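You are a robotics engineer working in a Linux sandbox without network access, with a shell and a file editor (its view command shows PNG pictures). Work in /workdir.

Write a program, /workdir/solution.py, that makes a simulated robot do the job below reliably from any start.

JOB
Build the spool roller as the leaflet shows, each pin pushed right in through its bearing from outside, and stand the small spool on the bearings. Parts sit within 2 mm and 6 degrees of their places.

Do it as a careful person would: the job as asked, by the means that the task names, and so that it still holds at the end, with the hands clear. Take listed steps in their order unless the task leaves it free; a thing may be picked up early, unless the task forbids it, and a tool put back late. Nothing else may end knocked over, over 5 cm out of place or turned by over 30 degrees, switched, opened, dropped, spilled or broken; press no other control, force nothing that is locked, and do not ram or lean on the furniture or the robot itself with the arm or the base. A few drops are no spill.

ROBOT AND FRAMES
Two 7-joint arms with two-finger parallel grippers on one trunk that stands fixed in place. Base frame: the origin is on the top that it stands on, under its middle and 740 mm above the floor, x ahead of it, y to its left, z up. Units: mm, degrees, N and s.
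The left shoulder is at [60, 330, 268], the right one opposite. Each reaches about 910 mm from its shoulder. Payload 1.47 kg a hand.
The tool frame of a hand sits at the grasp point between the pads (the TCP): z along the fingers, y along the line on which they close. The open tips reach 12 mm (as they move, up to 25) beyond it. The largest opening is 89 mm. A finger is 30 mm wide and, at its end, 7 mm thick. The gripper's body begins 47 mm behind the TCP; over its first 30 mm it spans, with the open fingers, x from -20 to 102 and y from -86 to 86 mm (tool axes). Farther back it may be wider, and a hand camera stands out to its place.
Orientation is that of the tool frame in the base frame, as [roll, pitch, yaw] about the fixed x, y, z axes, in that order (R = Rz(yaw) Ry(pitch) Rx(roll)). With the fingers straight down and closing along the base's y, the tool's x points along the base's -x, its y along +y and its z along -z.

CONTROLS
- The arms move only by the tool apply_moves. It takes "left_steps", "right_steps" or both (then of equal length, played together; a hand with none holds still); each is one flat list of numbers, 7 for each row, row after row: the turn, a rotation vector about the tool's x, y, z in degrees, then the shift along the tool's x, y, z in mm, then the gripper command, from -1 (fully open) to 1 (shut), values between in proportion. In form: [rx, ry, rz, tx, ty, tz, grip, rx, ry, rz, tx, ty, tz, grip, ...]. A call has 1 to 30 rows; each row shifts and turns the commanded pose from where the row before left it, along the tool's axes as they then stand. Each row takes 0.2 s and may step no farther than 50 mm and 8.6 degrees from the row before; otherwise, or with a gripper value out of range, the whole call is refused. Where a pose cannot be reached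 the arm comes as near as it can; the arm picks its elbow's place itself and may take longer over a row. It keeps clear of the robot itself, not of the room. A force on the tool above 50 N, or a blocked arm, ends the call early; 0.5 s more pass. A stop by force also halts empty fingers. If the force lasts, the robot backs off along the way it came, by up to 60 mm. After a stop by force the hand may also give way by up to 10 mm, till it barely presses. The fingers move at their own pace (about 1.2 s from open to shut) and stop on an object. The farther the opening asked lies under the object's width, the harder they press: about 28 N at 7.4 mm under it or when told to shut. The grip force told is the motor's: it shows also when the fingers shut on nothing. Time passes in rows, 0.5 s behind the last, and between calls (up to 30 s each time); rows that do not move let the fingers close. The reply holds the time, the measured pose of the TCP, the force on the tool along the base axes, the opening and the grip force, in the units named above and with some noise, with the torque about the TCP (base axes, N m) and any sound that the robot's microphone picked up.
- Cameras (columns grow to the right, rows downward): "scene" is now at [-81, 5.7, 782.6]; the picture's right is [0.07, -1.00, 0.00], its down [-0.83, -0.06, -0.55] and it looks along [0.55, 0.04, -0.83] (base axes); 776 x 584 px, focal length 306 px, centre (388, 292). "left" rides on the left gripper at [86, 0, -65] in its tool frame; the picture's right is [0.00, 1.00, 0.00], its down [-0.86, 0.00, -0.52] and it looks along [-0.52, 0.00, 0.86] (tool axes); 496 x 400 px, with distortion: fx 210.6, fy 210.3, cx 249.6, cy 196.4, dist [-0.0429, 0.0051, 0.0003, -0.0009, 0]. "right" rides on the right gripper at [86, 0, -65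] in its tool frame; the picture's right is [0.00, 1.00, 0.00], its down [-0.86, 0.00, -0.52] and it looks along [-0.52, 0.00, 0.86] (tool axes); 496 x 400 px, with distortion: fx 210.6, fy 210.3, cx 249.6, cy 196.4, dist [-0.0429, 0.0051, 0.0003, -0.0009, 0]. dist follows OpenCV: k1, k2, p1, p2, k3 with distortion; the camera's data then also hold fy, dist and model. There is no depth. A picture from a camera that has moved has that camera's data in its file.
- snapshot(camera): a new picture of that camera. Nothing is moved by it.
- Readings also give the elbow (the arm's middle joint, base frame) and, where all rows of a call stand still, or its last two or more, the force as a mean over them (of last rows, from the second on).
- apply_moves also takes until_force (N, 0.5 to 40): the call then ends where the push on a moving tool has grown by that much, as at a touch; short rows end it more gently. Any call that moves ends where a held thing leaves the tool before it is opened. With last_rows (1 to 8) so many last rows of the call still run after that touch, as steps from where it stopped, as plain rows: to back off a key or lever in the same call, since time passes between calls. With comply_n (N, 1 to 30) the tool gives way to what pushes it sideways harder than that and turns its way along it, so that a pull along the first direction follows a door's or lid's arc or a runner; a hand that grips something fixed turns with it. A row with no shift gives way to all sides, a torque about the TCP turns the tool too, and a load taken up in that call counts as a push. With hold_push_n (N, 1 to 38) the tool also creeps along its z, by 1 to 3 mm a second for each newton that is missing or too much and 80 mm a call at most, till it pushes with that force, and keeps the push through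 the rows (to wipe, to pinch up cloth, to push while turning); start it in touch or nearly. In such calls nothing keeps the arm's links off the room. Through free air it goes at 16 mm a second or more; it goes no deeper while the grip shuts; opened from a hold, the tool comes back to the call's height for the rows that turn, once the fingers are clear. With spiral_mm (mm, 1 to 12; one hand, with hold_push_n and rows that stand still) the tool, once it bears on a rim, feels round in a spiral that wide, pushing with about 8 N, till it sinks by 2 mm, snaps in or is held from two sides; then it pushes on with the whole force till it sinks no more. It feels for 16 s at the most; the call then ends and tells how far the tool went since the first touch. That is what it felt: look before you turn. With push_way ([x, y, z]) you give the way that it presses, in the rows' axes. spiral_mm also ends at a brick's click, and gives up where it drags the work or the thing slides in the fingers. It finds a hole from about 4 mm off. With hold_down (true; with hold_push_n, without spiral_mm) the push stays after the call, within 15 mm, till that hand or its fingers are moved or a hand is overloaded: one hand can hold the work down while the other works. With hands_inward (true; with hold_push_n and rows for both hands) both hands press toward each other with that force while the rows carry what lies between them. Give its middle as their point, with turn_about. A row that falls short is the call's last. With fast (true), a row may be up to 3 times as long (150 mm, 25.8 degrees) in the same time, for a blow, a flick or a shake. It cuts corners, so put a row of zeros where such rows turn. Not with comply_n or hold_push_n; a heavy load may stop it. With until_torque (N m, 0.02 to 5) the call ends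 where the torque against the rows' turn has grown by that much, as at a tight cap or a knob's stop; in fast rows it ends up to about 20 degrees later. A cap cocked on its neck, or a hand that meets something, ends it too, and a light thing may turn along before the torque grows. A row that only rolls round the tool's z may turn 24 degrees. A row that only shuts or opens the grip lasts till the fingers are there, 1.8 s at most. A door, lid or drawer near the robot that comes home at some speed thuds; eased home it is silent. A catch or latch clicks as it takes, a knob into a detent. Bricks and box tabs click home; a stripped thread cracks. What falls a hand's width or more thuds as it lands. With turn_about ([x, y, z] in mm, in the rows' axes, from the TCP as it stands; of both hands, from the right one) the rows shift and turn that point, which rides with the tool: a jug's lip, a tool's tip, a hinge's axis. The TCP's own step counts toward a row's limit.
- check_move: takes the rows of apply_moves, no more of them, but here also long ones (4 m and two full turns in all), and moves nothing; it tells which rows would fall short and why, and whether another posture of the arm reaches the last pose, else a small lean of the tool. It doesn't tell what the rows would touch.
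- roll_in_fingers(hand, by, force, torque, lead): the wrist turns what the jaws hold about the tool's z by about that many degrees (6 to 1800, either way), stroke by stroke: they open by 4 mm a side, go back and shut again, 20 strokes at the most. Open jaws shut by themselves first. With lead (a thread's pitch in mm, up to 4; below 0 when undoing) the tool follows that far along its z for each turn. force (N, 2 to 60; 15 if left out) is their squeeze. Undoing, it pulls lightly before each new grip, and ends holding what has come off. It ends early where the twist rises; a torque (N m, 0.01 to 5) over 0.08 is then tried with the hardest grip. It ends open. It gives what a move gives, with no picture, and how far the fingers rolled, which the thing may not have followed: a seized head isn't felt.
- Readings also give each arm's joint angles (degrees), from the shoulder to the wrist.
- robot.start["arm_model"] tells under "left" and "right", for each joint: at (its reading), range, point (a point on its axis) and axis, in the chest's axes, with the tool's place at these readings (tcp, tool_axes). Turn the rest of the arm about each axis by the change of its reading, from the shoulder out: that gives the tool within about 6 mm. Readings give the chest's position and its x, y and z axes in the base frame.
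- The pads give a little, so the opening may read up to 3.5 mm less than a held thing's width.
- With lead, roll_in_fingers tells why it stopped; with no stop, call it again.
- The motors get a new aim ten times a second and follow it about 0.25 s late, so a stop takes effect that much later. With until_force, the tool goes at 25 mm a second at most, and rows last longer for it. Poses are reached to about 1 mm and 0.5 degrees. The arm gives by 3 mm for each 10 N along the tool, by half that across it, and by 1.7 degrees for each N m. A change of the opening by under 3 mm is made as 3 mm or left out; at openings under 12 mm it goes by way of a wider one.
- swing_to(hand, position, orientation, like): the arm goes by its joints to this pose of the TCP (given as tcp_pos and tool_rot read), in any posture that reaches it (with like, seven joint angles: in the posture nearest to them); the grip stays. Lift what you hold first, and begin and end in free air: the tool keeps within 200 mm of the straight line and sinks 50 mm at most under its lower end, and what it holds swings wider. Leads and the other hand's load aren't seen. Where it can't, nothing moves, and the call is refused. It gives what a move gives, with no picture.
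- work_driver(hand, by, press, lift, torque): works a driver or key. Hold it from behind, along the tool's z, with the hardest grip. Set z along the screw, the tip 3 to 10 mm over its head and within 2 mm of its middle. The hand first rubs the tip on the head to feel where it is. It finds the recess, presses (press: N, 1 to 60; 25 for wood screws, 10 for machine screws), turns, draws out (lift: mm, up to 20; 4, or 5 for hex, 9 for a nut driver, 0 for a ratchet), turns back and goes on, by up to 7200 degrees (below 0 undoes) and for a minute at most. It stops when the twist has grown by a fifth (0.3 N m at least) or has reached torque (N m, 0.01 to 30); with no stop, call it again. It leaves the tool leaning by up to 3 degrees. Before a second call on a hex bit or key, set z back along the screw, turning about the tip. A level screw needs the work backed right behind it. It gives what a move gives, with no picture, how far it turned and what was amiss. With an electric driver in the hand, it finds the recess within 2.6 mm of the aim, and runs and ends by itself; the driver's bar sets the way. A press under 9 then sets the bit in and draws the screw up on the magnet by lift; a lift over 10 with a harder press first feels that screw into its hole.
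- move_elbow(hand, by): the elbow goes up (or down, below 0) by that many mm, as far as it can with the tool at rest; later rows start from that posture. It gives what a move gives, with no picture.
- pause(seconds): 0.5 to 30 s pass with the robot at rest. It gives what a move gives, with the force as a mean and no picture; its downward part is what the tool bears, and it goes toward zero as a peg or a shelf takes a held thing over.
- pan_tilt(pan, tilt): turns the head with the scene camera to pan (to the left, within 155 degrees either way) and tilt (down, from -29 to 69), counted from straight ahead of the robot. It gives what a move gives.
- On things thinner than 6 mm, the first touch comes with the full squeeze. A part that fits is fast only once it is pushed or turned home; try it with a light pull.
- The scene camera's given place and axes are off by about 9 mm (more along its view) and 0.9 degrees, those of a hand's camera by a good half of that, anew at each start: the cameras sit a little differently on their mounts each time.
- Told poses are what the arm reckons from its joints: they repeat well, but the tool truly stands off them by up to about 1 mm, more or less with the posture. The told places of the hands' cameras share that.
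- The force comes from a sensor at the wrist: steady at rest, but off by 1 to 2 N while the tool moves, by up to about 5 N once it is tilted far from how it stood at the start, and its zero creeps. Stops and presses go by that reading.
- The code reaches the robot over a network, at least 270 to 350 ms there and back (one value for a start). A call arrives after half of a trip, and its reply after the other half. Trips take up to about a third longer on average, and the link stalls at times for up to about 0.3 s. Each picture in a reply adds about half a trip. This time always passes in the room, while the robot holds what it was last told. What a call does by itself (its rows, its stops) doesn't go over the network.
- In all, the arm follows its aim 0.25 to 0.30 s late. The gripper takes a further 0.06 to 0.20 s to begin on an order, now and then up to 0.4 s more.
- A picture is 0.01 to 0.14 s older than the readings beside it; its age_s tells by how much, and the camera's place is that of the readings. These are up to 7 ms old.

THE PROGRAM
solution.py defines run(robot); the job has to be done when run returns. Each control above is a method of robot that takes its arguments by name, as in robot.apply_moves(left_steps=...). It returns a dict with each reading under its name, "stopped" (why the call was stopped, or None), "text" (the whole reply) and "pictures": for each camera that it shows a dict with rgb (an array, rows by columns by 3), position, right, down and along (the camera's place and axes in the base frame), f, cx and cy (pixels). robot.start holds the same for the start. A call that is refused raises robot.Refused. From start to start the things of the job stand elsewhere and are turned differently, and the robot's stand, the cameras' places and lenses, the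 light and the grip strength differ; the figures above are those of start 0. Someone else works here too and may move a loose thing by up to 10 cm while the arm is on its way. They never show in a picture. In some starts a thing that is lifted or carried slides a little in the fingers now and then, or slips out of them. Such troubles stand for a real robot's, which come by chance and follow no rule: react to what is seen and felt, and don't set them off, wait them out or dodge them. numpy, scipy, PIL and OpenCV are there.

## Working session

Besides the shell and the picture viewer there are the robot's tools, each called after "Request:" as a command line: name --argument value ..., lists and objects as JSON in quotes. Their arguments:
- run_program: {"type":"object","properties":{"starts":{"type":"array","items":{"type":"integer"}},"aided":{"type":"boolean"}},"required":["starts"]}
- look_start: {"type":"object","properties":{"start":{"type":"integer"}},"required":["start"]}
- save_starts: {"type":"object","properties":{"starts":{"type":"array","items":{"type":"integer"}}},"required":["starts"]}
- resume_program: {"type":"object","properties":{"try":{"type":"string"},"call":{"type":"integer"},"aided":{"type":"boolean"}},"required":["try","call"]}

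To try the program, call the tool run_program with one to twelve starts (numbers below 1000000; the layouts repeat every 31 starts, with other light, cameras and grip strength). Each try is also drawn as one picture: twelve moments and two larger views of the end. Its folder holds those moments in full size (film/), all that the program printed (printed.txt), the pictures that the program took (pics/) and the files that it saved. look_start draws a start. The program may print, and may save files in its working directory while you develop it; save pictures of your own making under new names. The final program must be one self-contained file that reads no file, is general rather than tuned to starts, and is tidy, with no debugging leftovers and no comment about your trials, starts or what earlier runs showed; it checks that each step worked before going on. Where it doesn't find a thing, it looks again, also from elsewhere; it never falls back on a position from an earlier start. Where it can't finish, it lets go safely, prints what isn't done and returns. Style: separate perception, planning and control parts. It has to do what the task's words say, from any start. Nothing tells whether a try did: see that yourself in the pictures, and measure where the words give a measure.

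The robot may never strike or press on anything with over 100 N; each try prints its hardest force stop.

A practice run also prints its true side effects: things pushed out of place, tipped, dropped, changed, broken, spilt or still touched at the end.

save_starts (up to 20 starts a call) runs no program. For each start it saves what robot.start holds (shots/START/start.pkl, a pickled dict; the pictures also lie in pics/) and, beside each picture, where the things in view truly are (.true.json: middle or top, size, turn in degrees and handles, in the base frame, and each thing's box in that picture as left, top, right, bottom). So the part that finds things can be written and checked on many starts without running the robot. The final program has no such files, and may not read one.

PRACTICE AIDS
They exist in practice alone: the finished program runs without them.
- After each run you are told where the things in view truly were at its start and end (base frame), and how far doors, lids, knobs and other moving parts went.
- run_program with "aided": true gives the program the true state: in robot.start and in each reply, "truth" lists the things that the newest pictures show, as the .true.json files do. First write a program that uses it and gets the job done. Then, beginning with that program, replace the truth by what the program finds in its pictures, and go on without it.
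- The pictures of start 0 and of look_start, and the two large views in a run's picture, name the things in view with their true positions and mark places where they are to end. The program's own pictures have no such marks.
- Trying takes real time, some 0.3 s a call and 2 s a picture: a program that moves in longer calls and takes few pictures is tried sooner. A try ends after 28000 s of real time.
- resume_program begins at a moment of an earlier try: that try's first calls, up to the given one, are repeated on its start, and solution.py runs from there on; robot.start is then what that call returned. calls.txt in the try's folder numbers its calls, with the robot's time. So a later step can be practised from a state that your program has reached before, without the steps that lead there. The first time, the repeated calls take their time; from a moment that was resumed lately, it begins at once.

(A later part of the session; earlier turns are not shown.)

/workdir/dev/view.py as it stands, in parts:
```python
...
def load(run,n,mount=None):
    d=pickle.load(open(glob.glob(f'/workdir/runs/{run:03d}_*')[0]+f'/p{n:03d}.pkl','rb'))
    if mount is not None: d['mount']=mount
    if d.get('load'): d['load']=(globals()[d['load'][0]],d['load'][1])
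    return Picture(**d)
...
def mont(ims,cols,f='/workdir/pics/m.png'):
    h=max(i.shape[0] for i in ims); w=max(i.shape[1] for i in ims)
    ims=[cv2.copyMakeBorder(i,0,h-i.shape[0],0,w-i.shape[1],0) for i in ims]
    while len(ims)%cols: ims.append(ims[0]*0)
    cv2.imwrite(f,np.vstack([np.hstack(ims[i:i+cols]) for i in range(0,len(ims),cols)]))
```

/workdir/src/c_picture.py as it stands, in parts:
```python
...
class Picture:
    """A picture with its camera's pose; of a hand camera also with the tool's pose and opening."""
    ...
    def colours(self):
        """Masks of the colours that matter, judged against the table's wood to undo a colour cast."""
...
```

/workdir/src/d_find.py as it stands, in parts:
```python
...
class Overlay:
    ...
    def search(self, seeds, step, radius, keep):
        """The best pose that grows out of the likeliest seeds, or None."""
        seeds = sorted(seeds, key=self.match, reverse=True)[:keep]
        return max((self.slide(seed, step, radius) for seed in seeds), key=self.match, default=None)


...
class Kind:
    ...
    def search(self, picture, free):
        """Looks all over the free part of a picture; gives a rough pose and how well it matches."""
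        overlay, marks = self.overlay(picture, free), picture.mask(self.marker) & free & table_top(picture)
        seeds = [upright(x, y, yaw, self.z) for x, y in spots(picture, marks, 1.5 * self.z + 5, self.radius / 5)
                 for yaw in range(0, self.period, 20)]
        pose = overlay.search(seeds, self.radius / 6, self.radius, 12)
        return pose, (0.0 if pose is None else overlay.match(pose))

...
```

```bash
cd /workdir && grep -v "teal in slot\|pocket" runs/028_start2/printed.txt | sed -n 1,400p | cut -c1-200 | grep -v "route" | sed -n 45,170p
```

```text
   [p22] bearing 0.79 [ 0.23 -0.63  0.    0.    0.   -0.28]
   [p23] BASE_KIND 0.85 0.94 [500.14  45.74   0.18   0.11  -0.07  -0.1 ]
   [p24] BASE_KIND 0.86 0.93 [500.33  45.58   0.31   0.14  -0.2   -0.11]
   [p24] bearing in 0 [ 0.37 -0.16 -6.1  -0.06  0.1   0.09]
== inspect [] t 238.2 call 140
   [p25] BASE_KIND 0.72 0.94 [499.05  45.59  -0.09  -0.09   0.02  -0.13]
   [p26] TRAY_KIND 0.96 0.97 [ 457.65 -227.21    0.37    0.09    0.21  100.54]
   [p26] pin 0.81 [ 501.5  -246.87   11.5     0.      0.     10.55]
   [p26] pin 0.76 [ 511.7  -302.07   11.5     0.      0.      7.56]
   [p26] pin 0.83 [ 480.65 -137.38   11.5    -0.     -0.   -167.54]
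   [p26] pin 0.84 [ 490.38 -192.56   11.5    -0.     -0.   -168.31]
== fetch_pin [] t 249.5 call 146
   [p27] pin 0.54 [ 491.34 -193.18   11.5    -0.     -0.   -171.33]
   [p27] pin 0.62 [ 503.44 -248.92   11.5     0.      0.     -1.49]
   [p27] pin 0.57 [ 512.85 -302.79   11.5     0.      0.     10.95]
   [p27] pin 0.44 [ 489.95 -138.27   11.5    -0.     -0.   -116.19]
   [p27] pin fit 0.88 [ 513.25 -302.52   11.5     0.      0.     10.7 ]
== fit_pin [(-1, -1)] t 268.7 call 155
   [p28] BASE_KIND 0.82 0.93 [499.49  46.51   0.61   0.28   0.01   0.1 ]
   [p29] BASE_KIND 0.83 0.84 [499.88  46.42   0.61   0.23  -0.25  -0.12]
   [p29] held pin 0.70 [ 2.5  -0.1  -0.85  0.   -3.07  0.04]
   [p29] pin in 0 0 10.82 [ 9.47 -0.16  0.58 -0.05  0.03  0.08] [ 0.1 -0.3 -0.1]
   [p29] press 0.32 18.12 [-40.3 -64.2  25.6] [-39.9  33.9  26.3] [ 0.  0. -0.] [-0.  0. -0.]
   [p29] press 1.84 11.92 [-39.8 -61.   26.2] [-40.   30.9  26.2] [-0.  0. -0.] [-1.  2.  0.]
   [p29] press 5.36 11.02 [-39.4 -60.4  25.9] [-39.9  30.7  26.4] [-0. -4.  1.] [-1.  5.  1.]
   [p29] press 10.49 10.62 [-39.1 -60.2  25.5] [-39.8  30.4  26.1] [-0. -7.  0.] [-3.  9.  4.]
   [p29] press 14.91 9.89 [-39.  -59.9  25.1] [-39.8  30.   26.1] [ -1. -11.   1.] [-3. 14.  4.]
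   [p29] press 19.15 9.63 [-39.1 -59.8  24.8] [-39.8  29.8  26. ] [ -0. -15.   1.] [-3. 18.  5.]
   [p29] press 24.48 9.29 [-39.4 -59.6  24.5] [-39.7  29.7  25.9] [ -0. -20.   1.] [-4. 23.  7.]
   [p29] press 23.43 4.19 [-40.  -57.1  25.2] [-39.   27.1  25.4] [ -0. -19.   1.] [-3. 23.  6.]
   [p29] press 28.69 3.95 [-39.9 -57.   25.2] [-38.9  26.9  25.4] [ -1. -24.   1.] [-4. 27.  8.]
   [p29] press 30.62 2.52 [-39.3 -55.9  25.5] [-38.4  26.7  25.4] [ -1. -26.   2.] [-2. 30.  6.]
   [p29] press 33.26 2.39 [-39.2 -55.8  25.6] [-38.3  26.6  25.3] [ -1. -30.   1.] [-1. 33.  6.]
   [p29] press 36.77 2.33 [-39.1 -55.7  25.7] [-38.3  26.7  25.4] [ -2. -31.   2.] [-2. 36.  7.]
   [p29] press 38.35 2.06 [-38.8 -55.5  25.7] [-38.4  26.5  25.4] [ -1. -34.   2.] [-1. 38.  5.]
   [p29] press 39.26 2.17 [-39.  -55.7  25.7] [-38.3  26.4  25.4] [ -2. -36.   3.] [ 1. 39.  4.]
   [p29] press 39.97 1.97 [-39.  -55.6  25.8] [-38.5  26.4  25.4] [ -0. -37.   3.] [ 3. 40.  2.]
   [p29] press 38.48 -2.30 [-39.  -53.2  26.2] [-39.4  24.5  25.5] [ -2. -36.   6.] [ 1. 38.  2.]
   [p29] press 40.54 -2.43 [-39.1 -53.2  26.2] [-39.5  24.4  25.6] [  1. -37.   2.] [ 1. 40.  3.]
   [p29] press 41.87 -2.39 [-39.1 -53.2  26.2] [-39.6  24.4  25.5] [ -0. -40.   5.] [ 3. 42.  2.]
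   [p29] press 42.95 -2.42 [-39.2 -53.3  26. ] [-39.7  24.3  25.7] [ -1. -41.   6.] [ 3. 43.  1.]
   [p29] press 44.74 -2.45 [-39.2 -53.3  26.1] [-39.9  24.2  25.4] [  0. -43.   6.] [ 3. 45.  2.]
   [p29] press 46.03 -2.46 [-39.2 -53.3  26.1] [-40.1  24.2  25.3] [ -0. -44.   6.] [ 3. 46.  2.]
   [p29] press 47.85 -2.45 [-39.2 -53.4  26. ] [-40.1  24.2  25.5] [ -1. -46.   7.] [ 1. 48.  2.]
== inspect [] t 342.0 call 199
   [p30] BASE_KIND 0.77 0.94 [498.35  43.54  -0.15  -0.06   0.03   0.59]
   [p30] standout (-1, -1) -0.25 0.89 [-0.84 -0.21 -0.06  4.18  0.79 -0.83]
   [p31] TRAY_KIND 0.96 0.97 [ 457.69 -227.51    0.34    0.07    0.24  100.51]
   [p31] pin 0.79 [ 501.85 -247.3    11.5     0.      0.     10.18]
   [p31] pin 0.81 [ 480.76 -137.81   11.5    -0.     -0.   -167.54]
   [p31] pin 0.83 [ 490.39 -193.01   11.5    -0.     -0.   -170.55]
== fetch_pin [] t 353.7 call 206
   [p32] pin 0.63 [ 482.79 -137.42   11.5    -0.     -0.   -170.16]
   [p32] pin 0.62 [ 492.71 -193.92   11.5    -0.     -0.   -175.08]
   [p32] pin 0.75 [ 503.89 -247.61   11.5     0.      0.     10.93]
   [p32] pin fit 0.90 [ 503.26 -247.57   11.5     0.      0.     10.53]
== fit_pin [(1, -1)] t 372.8 call 215
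   [p33] BASE_KIND 0.79 0.91 [498.71  44.32   0.27   0.19   0.1    0.55]
   [p34] BASE_KIND 0.87 0.89 [498.75  43.84   0.73   0.1    0.18   0.63]
   [p34] held pin 0.81 [ 0.87  0.25  0.28  0.   -4.28 -0.25]
   [p34] pin in 0 0 10.72 [ 9.21 -0.71  0.52  0.08 -0.    0.19] [ 0.5  -0.11 -0.2 ]
   [p34] press 0.65 18.10 [ 40.3 -63.8  25.6] [39.5 34.3 25.3] [-0. -0.  0.] [0. 0. 0.]
   [p34] press 1.64 12.76 [ 39.4 -61.4  25.2] [39.7 31.4 26.1] [ 0.  0. -0.] [ 1.  1. -1.]
   [p34] press 4.08 11.23 [ 40.3 -60.4  26. ] [40.  30.8 26.2] [-0. -3.  0.] [0. 4. 1.]
   [p34] press 8.53 10.62 [ 40.7 -60.2  25.1] [40.7 30.5 25.9] [-0. -7.  0.] [-1.  8.  3.]
   [p34] press 12.19 10.29 [ 40.9 -60.   25.1] [40.9 30.3 25.8] [ -1. -11.   0.] [-1. 12.  3.]
   [p34] press 15.28 9.93 [ 41.3 -59.9  25. ] [41.2 30.1 25.8] [ -1. -15.   0.] [-1. 15.  3.]
   [p34] press 18.52 9.43 [ 41.3 -59.6  25.4] [41.1 29.8 25.6] [ -1. -18.  -0.] [-2. 18.  4.]
   [p34] press 20.61 5.72 [ 41.2 -57.   26.7] [41.3 28.7 25.7] [ -0. -17.   1.] [-1. 20.  4.]
   [p34] press 25.52 5.55 [ 41.4 -56.9  26.3] [41.4 28.7 25.6] [ -3. -23.   3.] [-3. 25.  5.]
   [p34] press 28.47 5.43 [ 41.6 -56.8  25.8] [41.4 28.7 25.7] [ -3. -27.   4.] [-2. 28.  4.]
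   [p34] press 32.08 5.36 [ 41.5 -56.7  25.5] [41.5 28.6 25.7] [ -2. -29.   3.] [-2. 32.  4.]
   [p34] press 34.21 5.13 [ 41.5 -56.6  25.4] [41.6 28.6 25.6] [ -1. -31.   4.] [-1. 34.  4.]
   [p34] press 31.65 0.03 [ 40.3 -53.7  25.4] [41.5 26.4 25.7] [ -1. -28.   1.] [ 1. 32.  3.]
   [p34] press 33.71 -2.44 [ 39.6 -52.5  25.5] [41.3 25.1 25.8] [ -2. -31.   3.] [-0. 34.  4.]
   [p34] press 36.63 -2.44 [ 39.6 -52.6  25.5] [41.3 25.  25.7] [ -3. -34.   2.] [-1. 36.  5.]
   [p34] press 38.03 -2.54 [ 39.7 -52.5  25.6] [41.3 25.  25.7] [ -4. -36.   3.] [ 0. 38.  3.]
   [p34] press 38.58 -2.49 [ 39.9 -52.5  25.5] [41.1 25.  25.7] [ -4. -38.   4.] [ 2. 38.  2.]
   [p34] press 40.09 -2.42 [ 40.  -52.6  25.5] [41.2 25.  25.7] [ -5. -39.   5.] [ 1. 40.  3.]
   [p34] press 41.52 -2.48 [ 40.1 -52.6  25.5] [41.2 24.9 25.7] [ -4. -40.   3.] [ 0. 41.  3.]
   [p34] press 42.43 -2.31 [ 40.3 -52.7  25.2] [41.1 24.9 25.7] [ -5. -42.   4.] [ 2. 42.  3.]
   [p34] press 43.61 -2.64 [ 40.5 -52.7  25.2] [41.  24.7 25.7] [ -5. -43.   3.] [ 1. 43.  3.]
== inspect [] t 443.2 call 257
   [p35] BASE_KIND 0.74 0.94 [500.43  43.29  -0.02  -0.07   0.06   3.2 ]
   [p36] TRAY_KIND 0.95 0.97 [ 457.69 -227.46    0.52    0.11    0.32  100.5 ]
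   [p36] pin 0.70 [540.54  28.5    7.5    0.     0.    90.2 ]
   [p36] pin 0.81 [ 480.96 -137.56   11.5    -0.     -0.   -167.54]
   [p36] pin 0.83 [ 490.19 -192.67   11.5    -0.     -0.   -168.29]
   [p36] pin 0.65 [454.03  10.58   7.5    0.     0.   -86.79]
== fetch_pin [] t 454.9 call 264
   [p37] pin 0.03 [ 557.59   16.62    7.5    -0.     -0.   -126.03]
   [p37] pin 0.30 [565.3  -28.33   7.5    0.     0.   -44.55]
   [p37] pin 0.41 [474.43 -35.1    7.5    0.     0.    18.87]
Setback: the pin is not where it was.
== recover [] t 465.1 call 270
== inspect [] t 467.5 call 271
   [p38] BASE_KIND 0.76 0.94 [500.18  43.2   -0.09  -0.1   -0.07   3.19]
   [p39] TRAY_KIND 0.95 0.97 [ 457.81 -227.77    0.25    0.27    0.08  100.47]
   [p39] pin 0.70 [540.82  27.9    7.5    0.     0.    88.67]
   [p39] pin 0.82 [ 480.41 -137.77   11.5    -0.     -0.   -166.03]
   [p39] pin 0.84 [ 490.94 -192.73   11.5    -0.     -0.   -168.69]
   [p39] pin 0.67 [454.51   9.68   7.5   -0.    -0.   -90.55]
== fetch_pin [] t 477.5 call 278
   [p40] pin 0.03 [561.01  13.76   7.5    0.     0.   136.98]
   [p40] pin 0.30 [563.96 -27.67   7.5    0.     0.   -47.94]
   [p40] pin 0.61 [476.87 -35.17   7.5    0.     0.   180.  ]
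Setback: the pin is not where it was.
== recover [] t 486.1 call 283
== inspect [] t 488.4 call 284
   [p41] BASE_KIND 0.76 0.94 [500.17  43.26  -0.13  -0.09   0.05   3.21]
   [p42] TRAY_KIND 0.95 0.97 [ 457.69 -227.49    0.5     0.08    0.25  100.5 ]
   [p42] pin 0.70 [540.74  28.45   7.5    0.     0.    88.31]
   [p42] pin 0.82 [ 480.68 -137.61   11.5    -0.     -0.   -167.18]
   [p42] pin 0.82 [ 490.34 -192.68   11.5    -0.     -0.   -169.05]
   [p42] pin 0.66 [453.92  10.1    7.5   -0.    -0.   -92.06]
== fetch_pin [] t 498.2 call 291
   [p43] pin 0.04 [560.58  18.74   7.5    0.     0.   146.03]
   [p43] pin 0.02 [459.04  12.     7.5    0.     0.   -42.64]
   [p43] pin 0.29 [564.31 -30.05   7.5    0.     0.   -52.06]
   [p43] pin 0.59 [ 473.96  -34.91    7.5    -0.     -0.   -178.49]
Setback: the pin is not where it was.
== recover [] t 508.1 call 296
== inspect [] t 510.5 call 297
   [p44] BASE_KIND 0.74 0.94 [500.2   43.21  -0.01  -0.16   0.05   3.17]
   [p45] TRAY_KIND 0.95 0.98 [ 457.6  -227.6     0.37    0.19    0.24  100.55]
   [p45] pin 0.72 [540.47  28.17   7.5    0.     0.    89.05]
```

View /workdir/runs/028_start2/film.png

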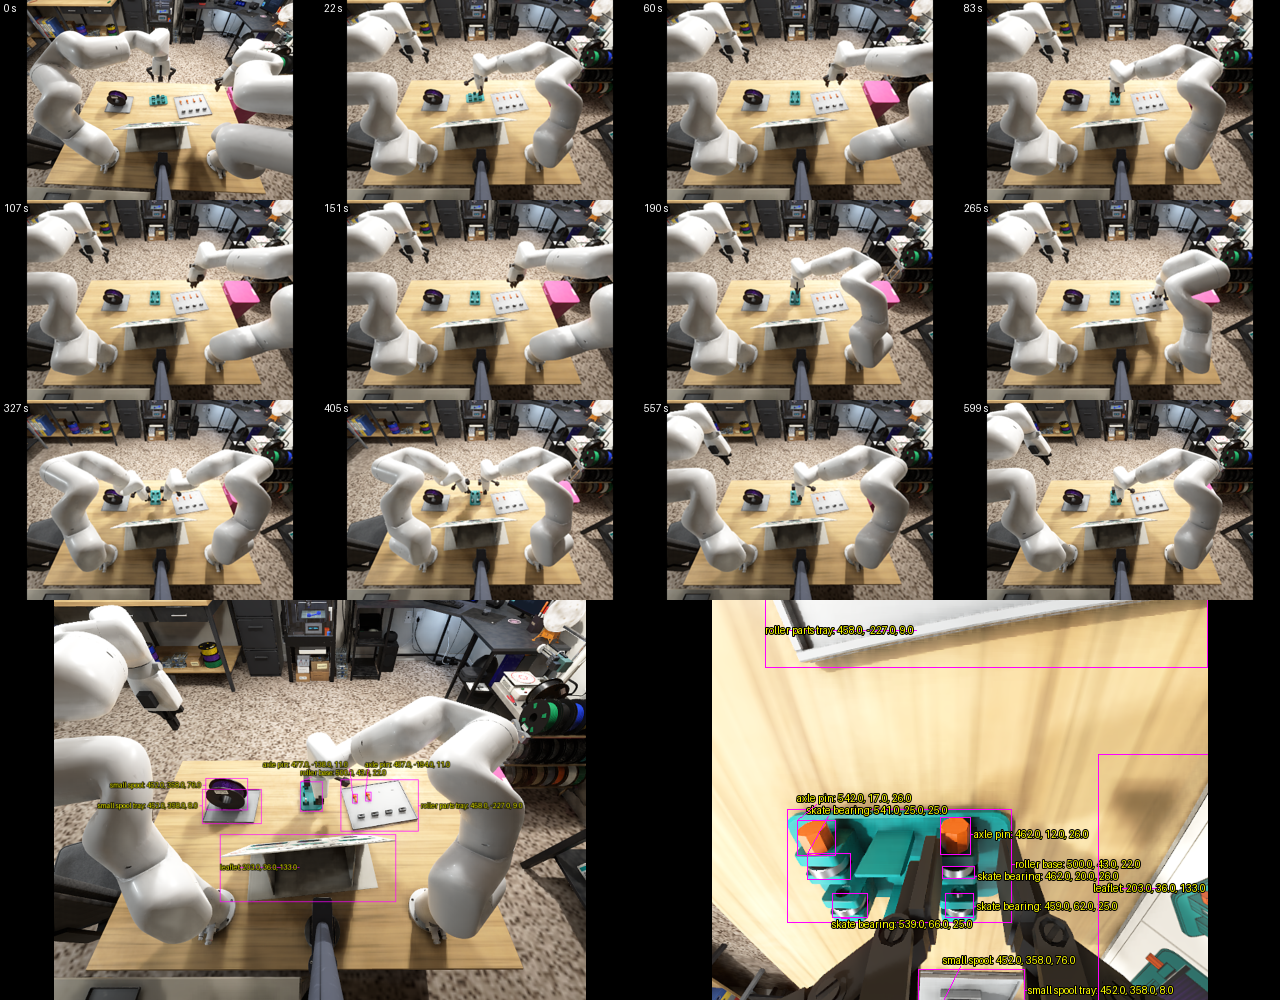

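```bash
cd /workdir && cat > dev/v1.py <<'EOF'
exec(open('/workdir/dev/view.py').read())
run=sys.argv[1]
def ld(run,n):
    d=pickle.load(open(glob.glob(f'/workdir/runs/{run}*')[0]+f'/p{n:03d}.pkl','rb'))
    if d.get('load'): d['load']=(globals()[d['load'][0]],d['load'][1])
    return Picture(**d)
ims=[]
for n in map(int,sys.argv[2:]):
    p=ld(run,n);im=p.rgb[...,::-1].copy();m=np.zeros_like(im)
    for k,c in dict(wood=(80,140,170),grey=(160,160,160),cream=(200,240,255),black=(60,60,60),teal=(160,160,0),purple=(160,0,160),orange=(0,100,255)).items(): m[p.colours[k]]=c
    ims+=[im,m]
mont(ims,2 if len(ims)<5 else 4)
EOF
python dev/v1.py 028_start2 30 35 37 27; grep -n "teal in slot" runs/028_start2/printed.txt | tail -30 | head -8
```

```text
160:   [p30] teal in slot (1, -1) 0.00
161:   [p30] teal in slot (1, 1) 0.00
206:   [p35] teal in slot (-1, -1) 0.00
207:   [p35] teal in slot (-1, 1) 0.00
208:   [p35] teal in slot (1, -1) 0.00
209:   [p35] teal in slot (1, 1) 0.00
226:   [p38] teal in slot (-1, -1) 0.00
227:   [p38] teal in slot (-1, 1) 0.00
```

View /workdir/pics/m.png

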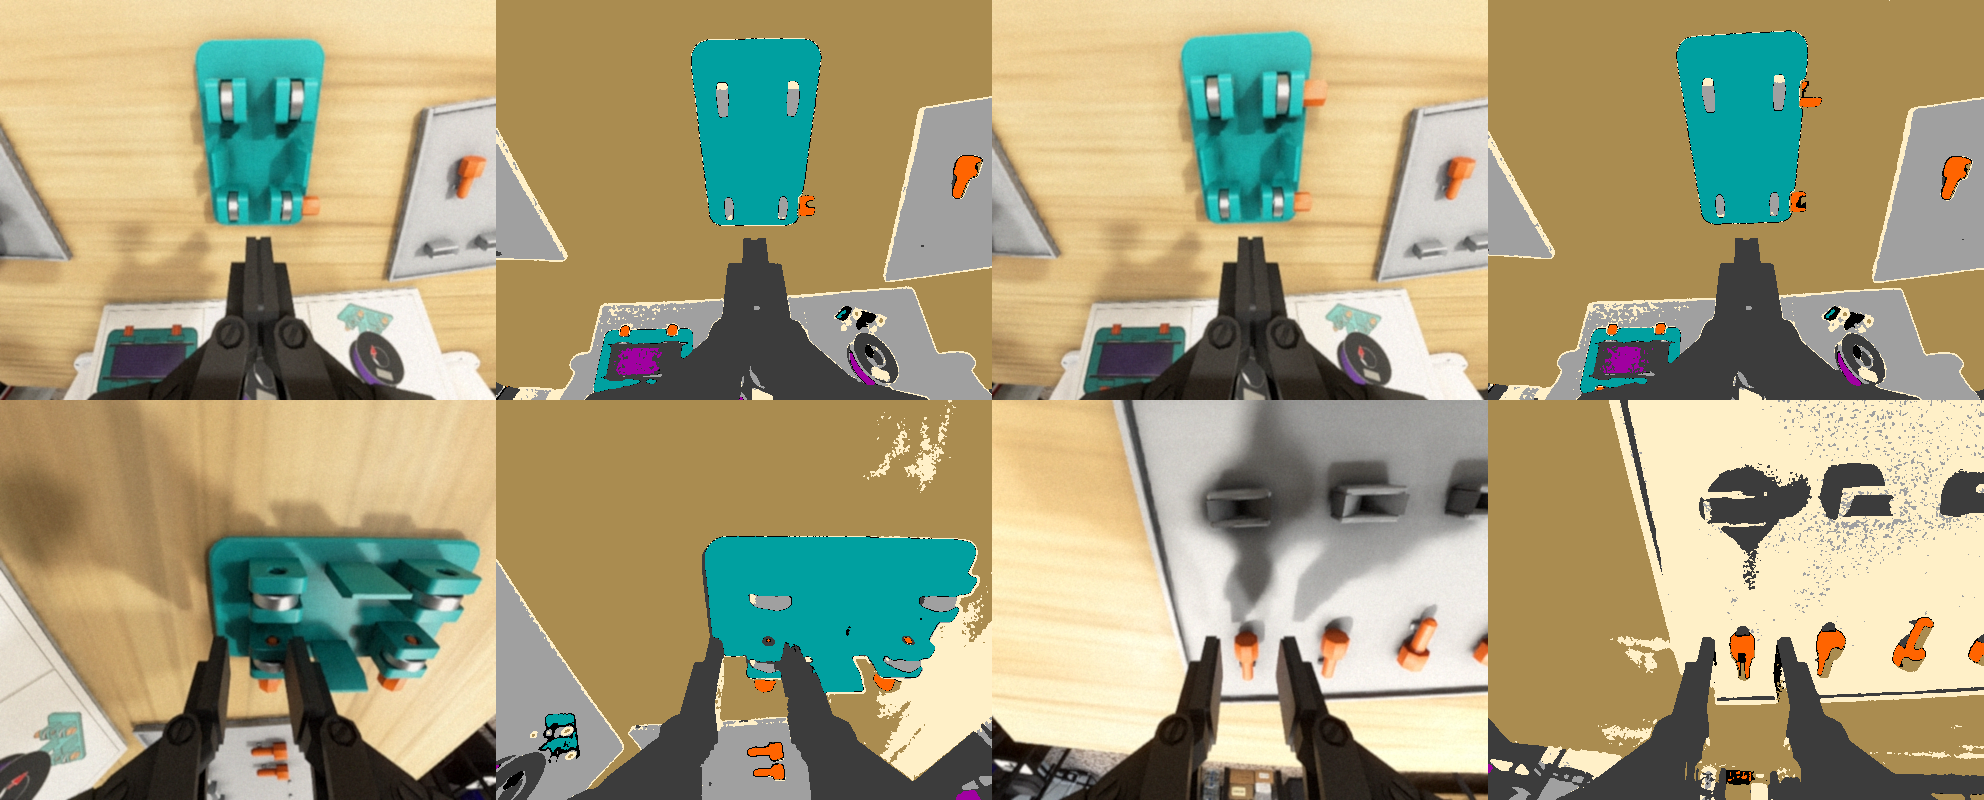

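```bash
cd /workdir && cat >> dev/view.py <<'EOF'
def ld(run,n):
    d=pickle.load(open(glob.glob(f'/workdir/runs/{run}*')[0]+f'/p{n:03d}.pkl','rb'))
    if d.get('load'): d['load']=(globals()[d['load'][0]],d['load'][1])
    return Picture(**d)
EOF
python -c "import matplotlib; print(matplotlib.__version__)"; cat > dev/c1.py <<'EOF'
exec(open('/workdir/dev/view.py').read())
# scatter G vs R and B vs R for warm pixels
ims=[]
for run,ns in (('028_start2',(35,27,36)),('028_start0',(46,30,31)),('028_start3',(46,30,31)),('027',(52,28,27))):
  for n in ns:
    p=ld(run,n);s=p.smooth.reshape(-1,3)
    g=cv2.GaussianBlur(p.rgb.astype(np.float32),(0,0),1.5)
    flat=(norm(np.dstack(np.gradient(g,axis=(0,1))),axis=2)<6).ravel()
    s=g.reshape(-1,3)[flat];s=s[s[:,0]>s[:,2]-5]
    im=np.full((256,256,3),255,np.uint8)
    s=s.clip(0,255).astype(int)
    im[255-s[:,2],s[:,0]]=(255,0,0);im[255-s[:,1],s[:,0]]=(0,160,0)
    ims+=[cv2.resize(im,None,fx=1.5,fy=1.5,interpolation=0)]
mont(ims,3)
EOF
python dev/c1.py
```

```text
Traceback (most recent call last):
  File "<string>", line 1, in <module>
    import matplotlib; print(matplotlib.__version__)
    ^^^^^^^^^^^^^^^^^
ModuleNotFoundError: No module named 'matplotlib'
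```

View /workdir/pics/m.png

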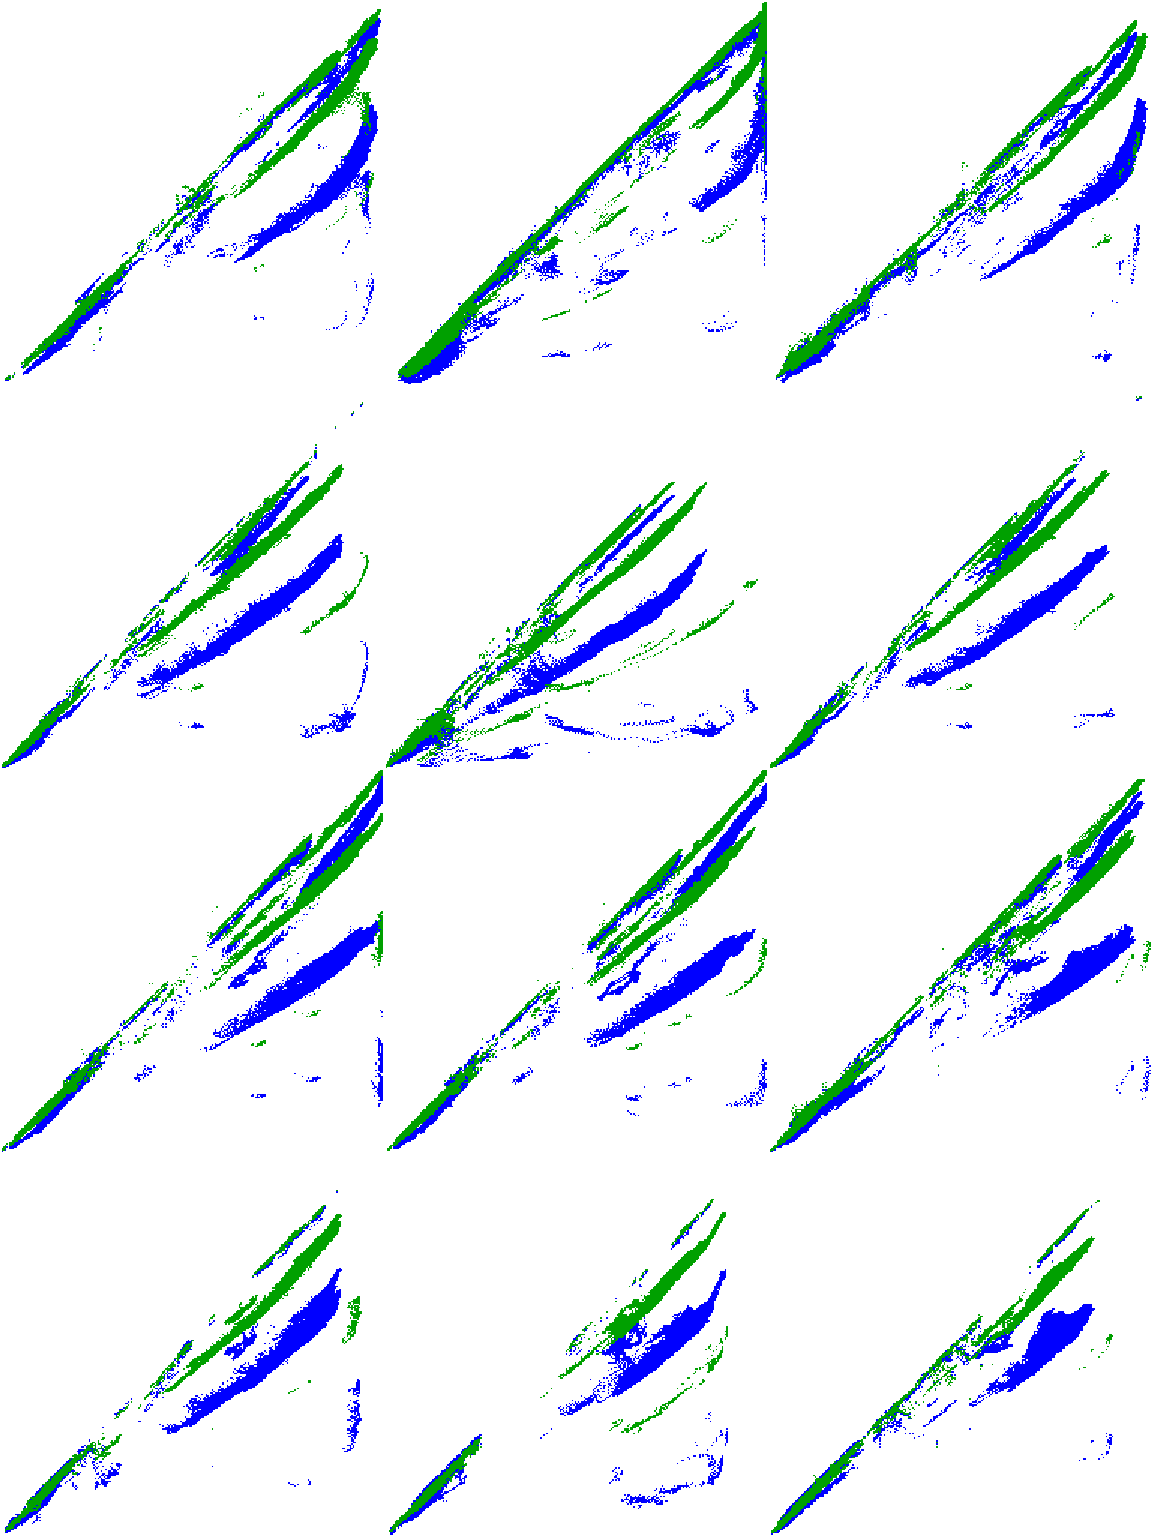

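```bash
cd /workdir && cat > dev/c2.py <<'EOF'
exec(open('/workdir/dev/view.py').read())
ims=[]
for run,ns in (('028_start2',(35,27,55)),('028_start0',(46,30,31)),('028_start3',(46,30,31)),('027',(52,28,27)),('028_start1',(29,30,31))):
  for n in ns:
    p=ld(run,n)
    g=cv2.GaussianBlur(p.rgb.astype(np.float32),(0,0),1.0)
    flat=(norm(np.dstack(np.gradient(g,axis=(0,1))),axis=2)<10).ravel()
    s=g.reshape(-1,3)[flat];s=s[(s[:,0]>s[:,2]-5)&(s[:,0]>70)]
    im=np.full((300,400,3),255,np.uint8)
    x=((s[:,0]-s[:,1])/s[:,0]*500+50).clip(0,399).astype(int);y=(250-(s[:,1]-s[:,2])/s[:,0]*500).clip(0,299).astype(int)
    for k in range(0,8): cv2.line(im,(50+50*k,0),(50+50*k,299),(220,220,220));cv2.line(im,(0,250-50*k),(399,250-50*k),(220,220,220))
    cv2.line(im,(50,250),(300,0),(0,0,0))
    im[y,x]=cv2.applyColorMap(((s[:,0]-70)*255/185).clip(0,255).astype(np.uint8)[:,None],cv2.COLORMAP_JET)[:,0]
    ims+=[im]
mont(ims,3)
EOF
python dev/c2.py
```

```text
(no output)
```

View /workdir/pics/m.png

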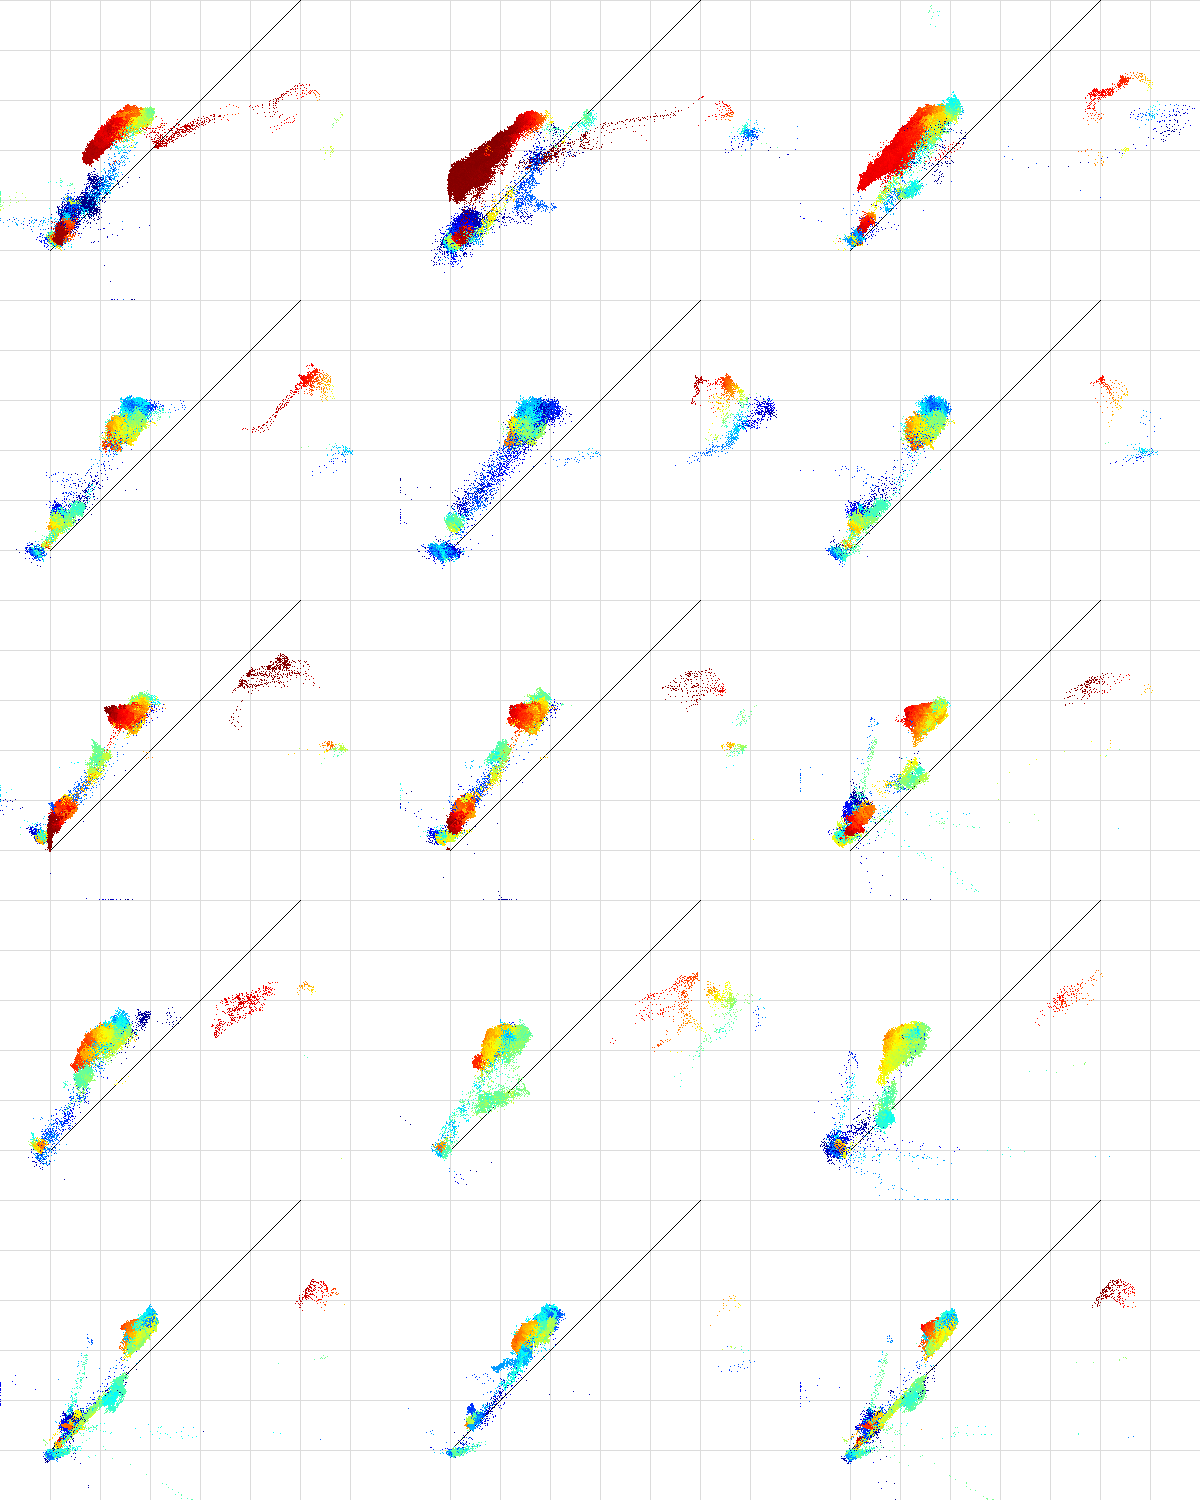

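```bash
cd /workdir && grep -v "teal in slot\|pocket" runs/028_start1/printed.txt | sed -n 30,62p | cut -c1-200; grep "route left" runs/028_start0/printed.txt; sed -n 100,112p runs/028_start1/calls.txt | cut -c1-400; ls runs/028_start1/film
```

```text
   [p9] route right [ 239.03 -147.9   200.    166.28  -68.93   -0.  ] [ 45.49 -43.83   0.   157.9    0.01  65.94  90.53] [0 0]
   [p10] TRAY_KIND 0.99 0.97 [ 234.71 -142.09    0.44   -0.21   -0.12   44.92]
   [p10] route right [219.24 -86.91  97.5  166.35  68.76   0.  ] [ 56.77 -22.47   0.02 162.87   0.02  39.61  11.86] [ 0 40]
   [p11] bearing 0.82 [-0.01  1.36  0.    0.    0.   -0.07]
   [p11] route right [ 423.86   84.1   102.79 -177.27  -29.8    -0.28] [ 48.74  23.47  -0.07 107.61   0.14  48.63  29.5 ] [40 40]
   [p12] BASE_KIND 0.88 0.99 [468.52  77.38   0.74   0.19  -0.34  19.04]
   [p13] BASE_KIND 0.88 0.99 [468.39  77.57   0.69   0.25  -0.42  18.99]
   [p13] bearing in 0 [-0.08  0.07 -6.27  0.32  0.25 -0.01]
== inspect [] t 113.0 call 66
   [p13] route right [440.02  67.81 115.   177.53  29.69   0.  ] [ 46.35  22.38  -0.03 106.96   0.02  50.66  27.32] [0 0]
   [p14] BASE_KIND 0.84 0.98 [468.54  77.67   0.59   0.27  -0.19  19.  ]
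== fit_bearing [(1, -1)] t 115.7 call 69
== fetch_bearing [] t 115.7 call 69
   [p14] route right [ 241.77 -149.17  200.    166.25  -69.     -0.  ] [ 44.85 -43.56   0.   157.75   0.01  65.81  89.94] [0 0]
   [p15] TRAY_KIND 0.98 0.97 [ 234.52 -141.79    0.48   -0.15   -0.31   44.91]
   [p15] route right [ 440. -380.  340.  180.    0.    0.] [ -7.53 -18.49   0.03 117.28   0.01  81.21  -7.5 ] [0 0]
   [p15] route left [ 179.39 -126.15   97.5   166.35   68.76    0.  ] [ 75.34  11.05  -0.01 126.67   0.    42.29 120.25] [ 0 40]
   [p15] mount 0.75 [-4.96  2.73  7.09  0.22  0.01  0.12]
   [p16] mount 0.96 [-5.12  2.74  7.3   0.29  0.2   0.24]
   [p17] bearing 0.73 [ 0.46  0.9   0.    0.    0.   -0.9 ]
   [p17] route left [513.06  70.57 103.17 -29.68 177.34   0.42] [  56.8    21.16  -28.79  114.35   13.15   47.68 -140.28] [40 40]
   [p18] BASE_KIND 0.78 0.95 [467.78  76.97   0.45   0.01   0.54  19.12]
   [p19] BASE_KIND 0.83 0.95 [468.08  77.28   0.74  -0.05   0.52  19.12]
   [p19] bearing in 0 [-0.03 -0.63 -6.43 -0.27  0.18  0.02]
== inspect [] t 169.3 call 98
   [p19] route left [540. 460. 340. 180.   0.   0.] [ 51.56  11.05 -73.71  93.95  10.68  83.03 -23.16] [0 0]
   [p19] route right [439.74  67.45 115.   177.5   29.9    0.  ] [ 46.34  22.3   -0.03 107.08   0.02  50.62  27.18] [0 0]
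   [p20] BASE_KIND 0.84 0.97 [468.64  77.38   0.79   0.24  -0.17  18.85]
== fit_bearing [(1, 1)] t 176.5 call 102
== fetch_bearing [] t 176.5 call 102
   [p20] route right [ 241.58 -148.87  200.    166.25  -69.01   -0.  ] [ 44.93 -43.54   0.   157.74   0.01  65.8   90.02] [0 0]
   [p21] TRAY_KIND 0.99 0.98 [ 235.06 -141.94    0.34   -0.17   -0.14   44.92]
   [p21] route right [ 440. -380.  340.  180.    0.    0.] [ -7.53 -18.49   0.03 117.28   0.01  81.21  -7.5 ] [0 0]
   [p1] route left [540. 380. 340. 180.   0.   0.] [ 75.95  10.14 -88.44  97.39  10.23  82.45 -13.83] [0 0]
   [p21] route left [ 148.1  -150.54   97.5   163.32   75.67    0.  ] [ 79.58  13.87   0.01 122.72  -0.    43.4  129.31] [  0 150]
   [p23] route left [485.05 124.39 103.07  -0.2  179.65   0.18] [  25.73   10.45    0.19  126.45   -0.43   42.83 -153.65] [150  40]
   [p25] route left [540. 460. 340. 180.   0.   0.] [ 51.4   11.08 -73.51  93.89  10.71  83.04 -23.12] [0 0]
   [p29] route left [404.76 165.41  92.66 114.9  115.37 -22.48] [ 121.17   19.41 -103.97  147.64   59.71   47.89   61.7 ] [ 0 40]
   [p30] route left [540. 380. 340. 180.   0.   0.] [ 75.95  10.14 -88.44  97.39  10.23  82.45 -13.83] [0 0]
   [p34] route left [483.3  158.16  92.71 114.97 115.14 -22.3 ] [ 31.05   8.03 -15.8  134.29  39.68  38.5   73.94] [ 0 40]
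   [p35] route left [540. 460. 340. 180.   0.   0.] [ 51.4   11.08 -73.51  93.89  10.71  83.04 -23.12] [0 0]
   [p37] route left [ 203.65 -197.54   95.9    60.45  169.55    0.  ] [  74.74   23.58    0.01  108.65    0.     47.77 -144.5 ] [ 0 40]
   [p38] route left [401.84 170.55  95.74 125.9  128.46   0.65] [ 25.33  -4.66  -0.17 146.65  -0.59  37.75 116.78] [40 40]
   [p40] route left [540. 460. 340. 180.   0.   0.] [ 51.4   11.08 -73.51  93.89  10.71  83.04 -23.12] [0 0]
   [p42] route left [ 239.68 -154.55   95.9    62.12  168.94    0.  ] [  69.63   18.63    0.    116.14    0.     45.23 -150.75] [ 0 40]
   [p43] route left [485.04 174.14  96.16 127.96 126.46   0.55] [ 68.1   12.18 -48.28 130.71  13.29  41.65  99.82] [40 40]
   [p45] route left [540. 460. 340. 180.   0.   0.] [ 51.4   11.08 -73.51  93.89  10.71  83.04 -23.12] [0 0]
   [p46] route left [646.47 254.42 222.5  177.27  31.26   0.  ] [ 30.99  26.93 -30.41  85.71  14.02  71.16  18.76] [0 0]
   [p47] route left [658.67 259.06 222.   176.75  33.4    0.02] [ 44.43  37.38 -53.96  81.05  30.42  76.75  10.65] [0 0]
   [p48] route left [ 441.18   -2.87  188.47 -179.79    0.42   -0.56] [ 40.91   9.02   0.4  112.68  -0.54  58.16  41.32] [40 40]
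   [p50] route left [540. 460. 340. 180.   0.   0.] [ 51.4   11.08 -73.51  93.89  10.71  83.04 -23.12] [0 0]
100 175.1 s swing_to
101 176.5 s pause
102 176.9 s snapshot
103 180.3 s swing_to
104 181.6 s pause
105 182.0 s snapshot
106 185.7 s swing_to
107 189.8 s swing_to
108 191.7 s apply_moves
109 193.8 s apply_moves
110 197.9 s swing_to
111 201.0 s swing_to
112 202.4 s pause
00_0s.png
01_20s.png
02_35s.png
03_60s.png
04_80s.png
05_103s.png
06_125s.png
07_161s.png
08_192s.png
09_241s.png
10_293s.png
11_348s.png
```

View /workdir/runs/028_start1/film.png

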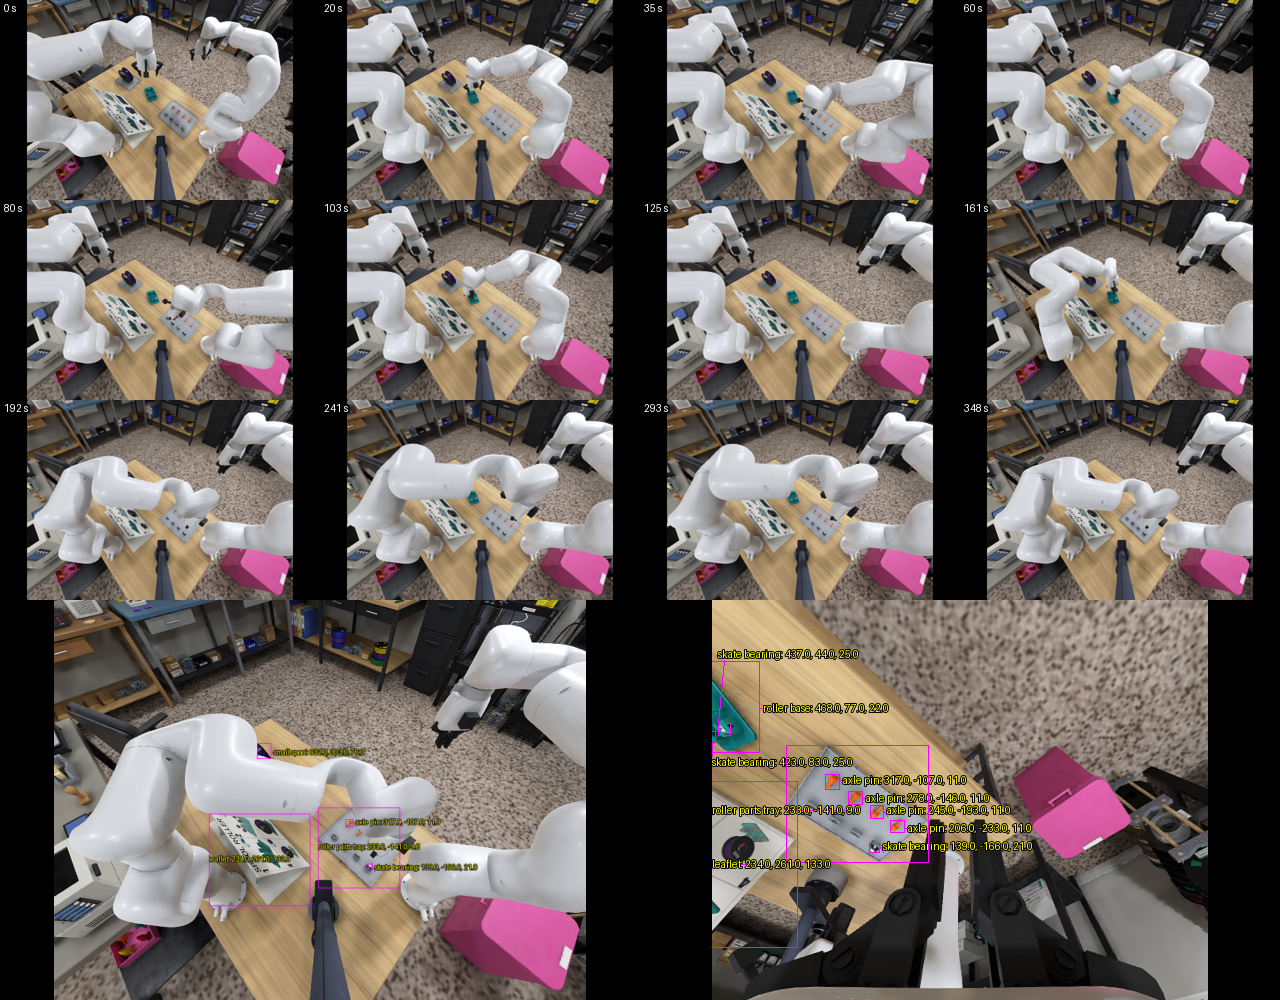

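```bash
cd /workdir && cat > dev/press.py <<'EOF'
import sys,glob,re
for d in sorted(sum([glob.glob(f'/workdir/runs/{a}*') for a in sys.argv[1:]],[])):
    out=[];prev=None;cur=None
    for l in open(d+'/printed.txt'):
        if l.startswith('== fit_pin') or l.startswith('== press_again'): cur=[l.split(' t ')[0][3:]];out.append(cur);prev=None
        m=re.search(r'\] press (\S+) (\S+)',l)
        if m:
            f,x=map(float,m.groups())
            if prev and prev[1]-x>1.2 and f>6: cur.append(f'{prev[0]:.0f}->{x:.1f}')
            prev=(f,x);cur[:]=[c for c in cur if not c.startswith('end')]+[f'end {f:.0f}/{x:.1f}']
        if 'stop' in l and cur and '50 N' in l and not l.startswith('Setback'): cur.append('STOP')
    print(d.split('/')[-1]);[print('   ',*c) for c in out]
EOF
python dev/press.py 027 028
cp solution.py bak/sol_028.py
cat > solution.py <<'EOF'
import numpy as np
def run(robot):
    s=robot.start
    print(s['text'][:1500])
    print(robot.check_move(left_steps=[0,0,0,0,0,20,-1]*5)['text'])
EOF
```

```text
027_start21
    fit_pin [(-1, -1)] 4->8.9 11->5.7 15->2.9 21->-2.7 end 30/-2.8
    fit_pin [(1, -1)] 19->4.8 29->1.6 end 35/1.4 STOP
    fit_pin [(-1, 1)] 19->5.6 25->3.0 end 41/2.1 STOP
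    press_again [(1, -1)] end 10/-1.5
    fit_pin [(-1, -1)] 12->5.3 17->3.1 24->-1.9 end 35/-2.1
028_start0
    fit_pin [(-1, -1)] 23->5.2 32->2.4 44->-2.6 end 47/-2.6
    fit_pin [(1, -1)] 20->5.5 25->2.6 37->-2.6 end 45/-2.7
    fit_pin [(-1, 1)] 9->8.3 19->5.8 30->2.4 33->-2.2 end 45/-2.3
    fit_pin [(1, 1)] 22->6.0 35->2.8 41->-1.9 end 47/-1.9
028_start1
028_start2
    fit_pin [(-1, -1)] 24->4.2 29->2.5 40->-2.3 end 48/-2.5
    fit_pin [(1, -1)] 19->5.7 34->0.0 32->-2.4 end 44/-2.6
028_start3
    fit_pin [(-1, -1)] 3->10.3 11->7.2 17->4.8 19->-1.8 end 33/-2.3
    fit_pin [(1, -1)] 12->8.3 23->5.1 31->1.5 34->-2.7 end 43/-3.1
    fit_pin [(-1, 1)] 14->3.9 34->-2.3 end 43/-2.4
    fit_pin [(1, 1)] 17->6.3 33->2.4 32->-1.7 end 42/-1.8
```

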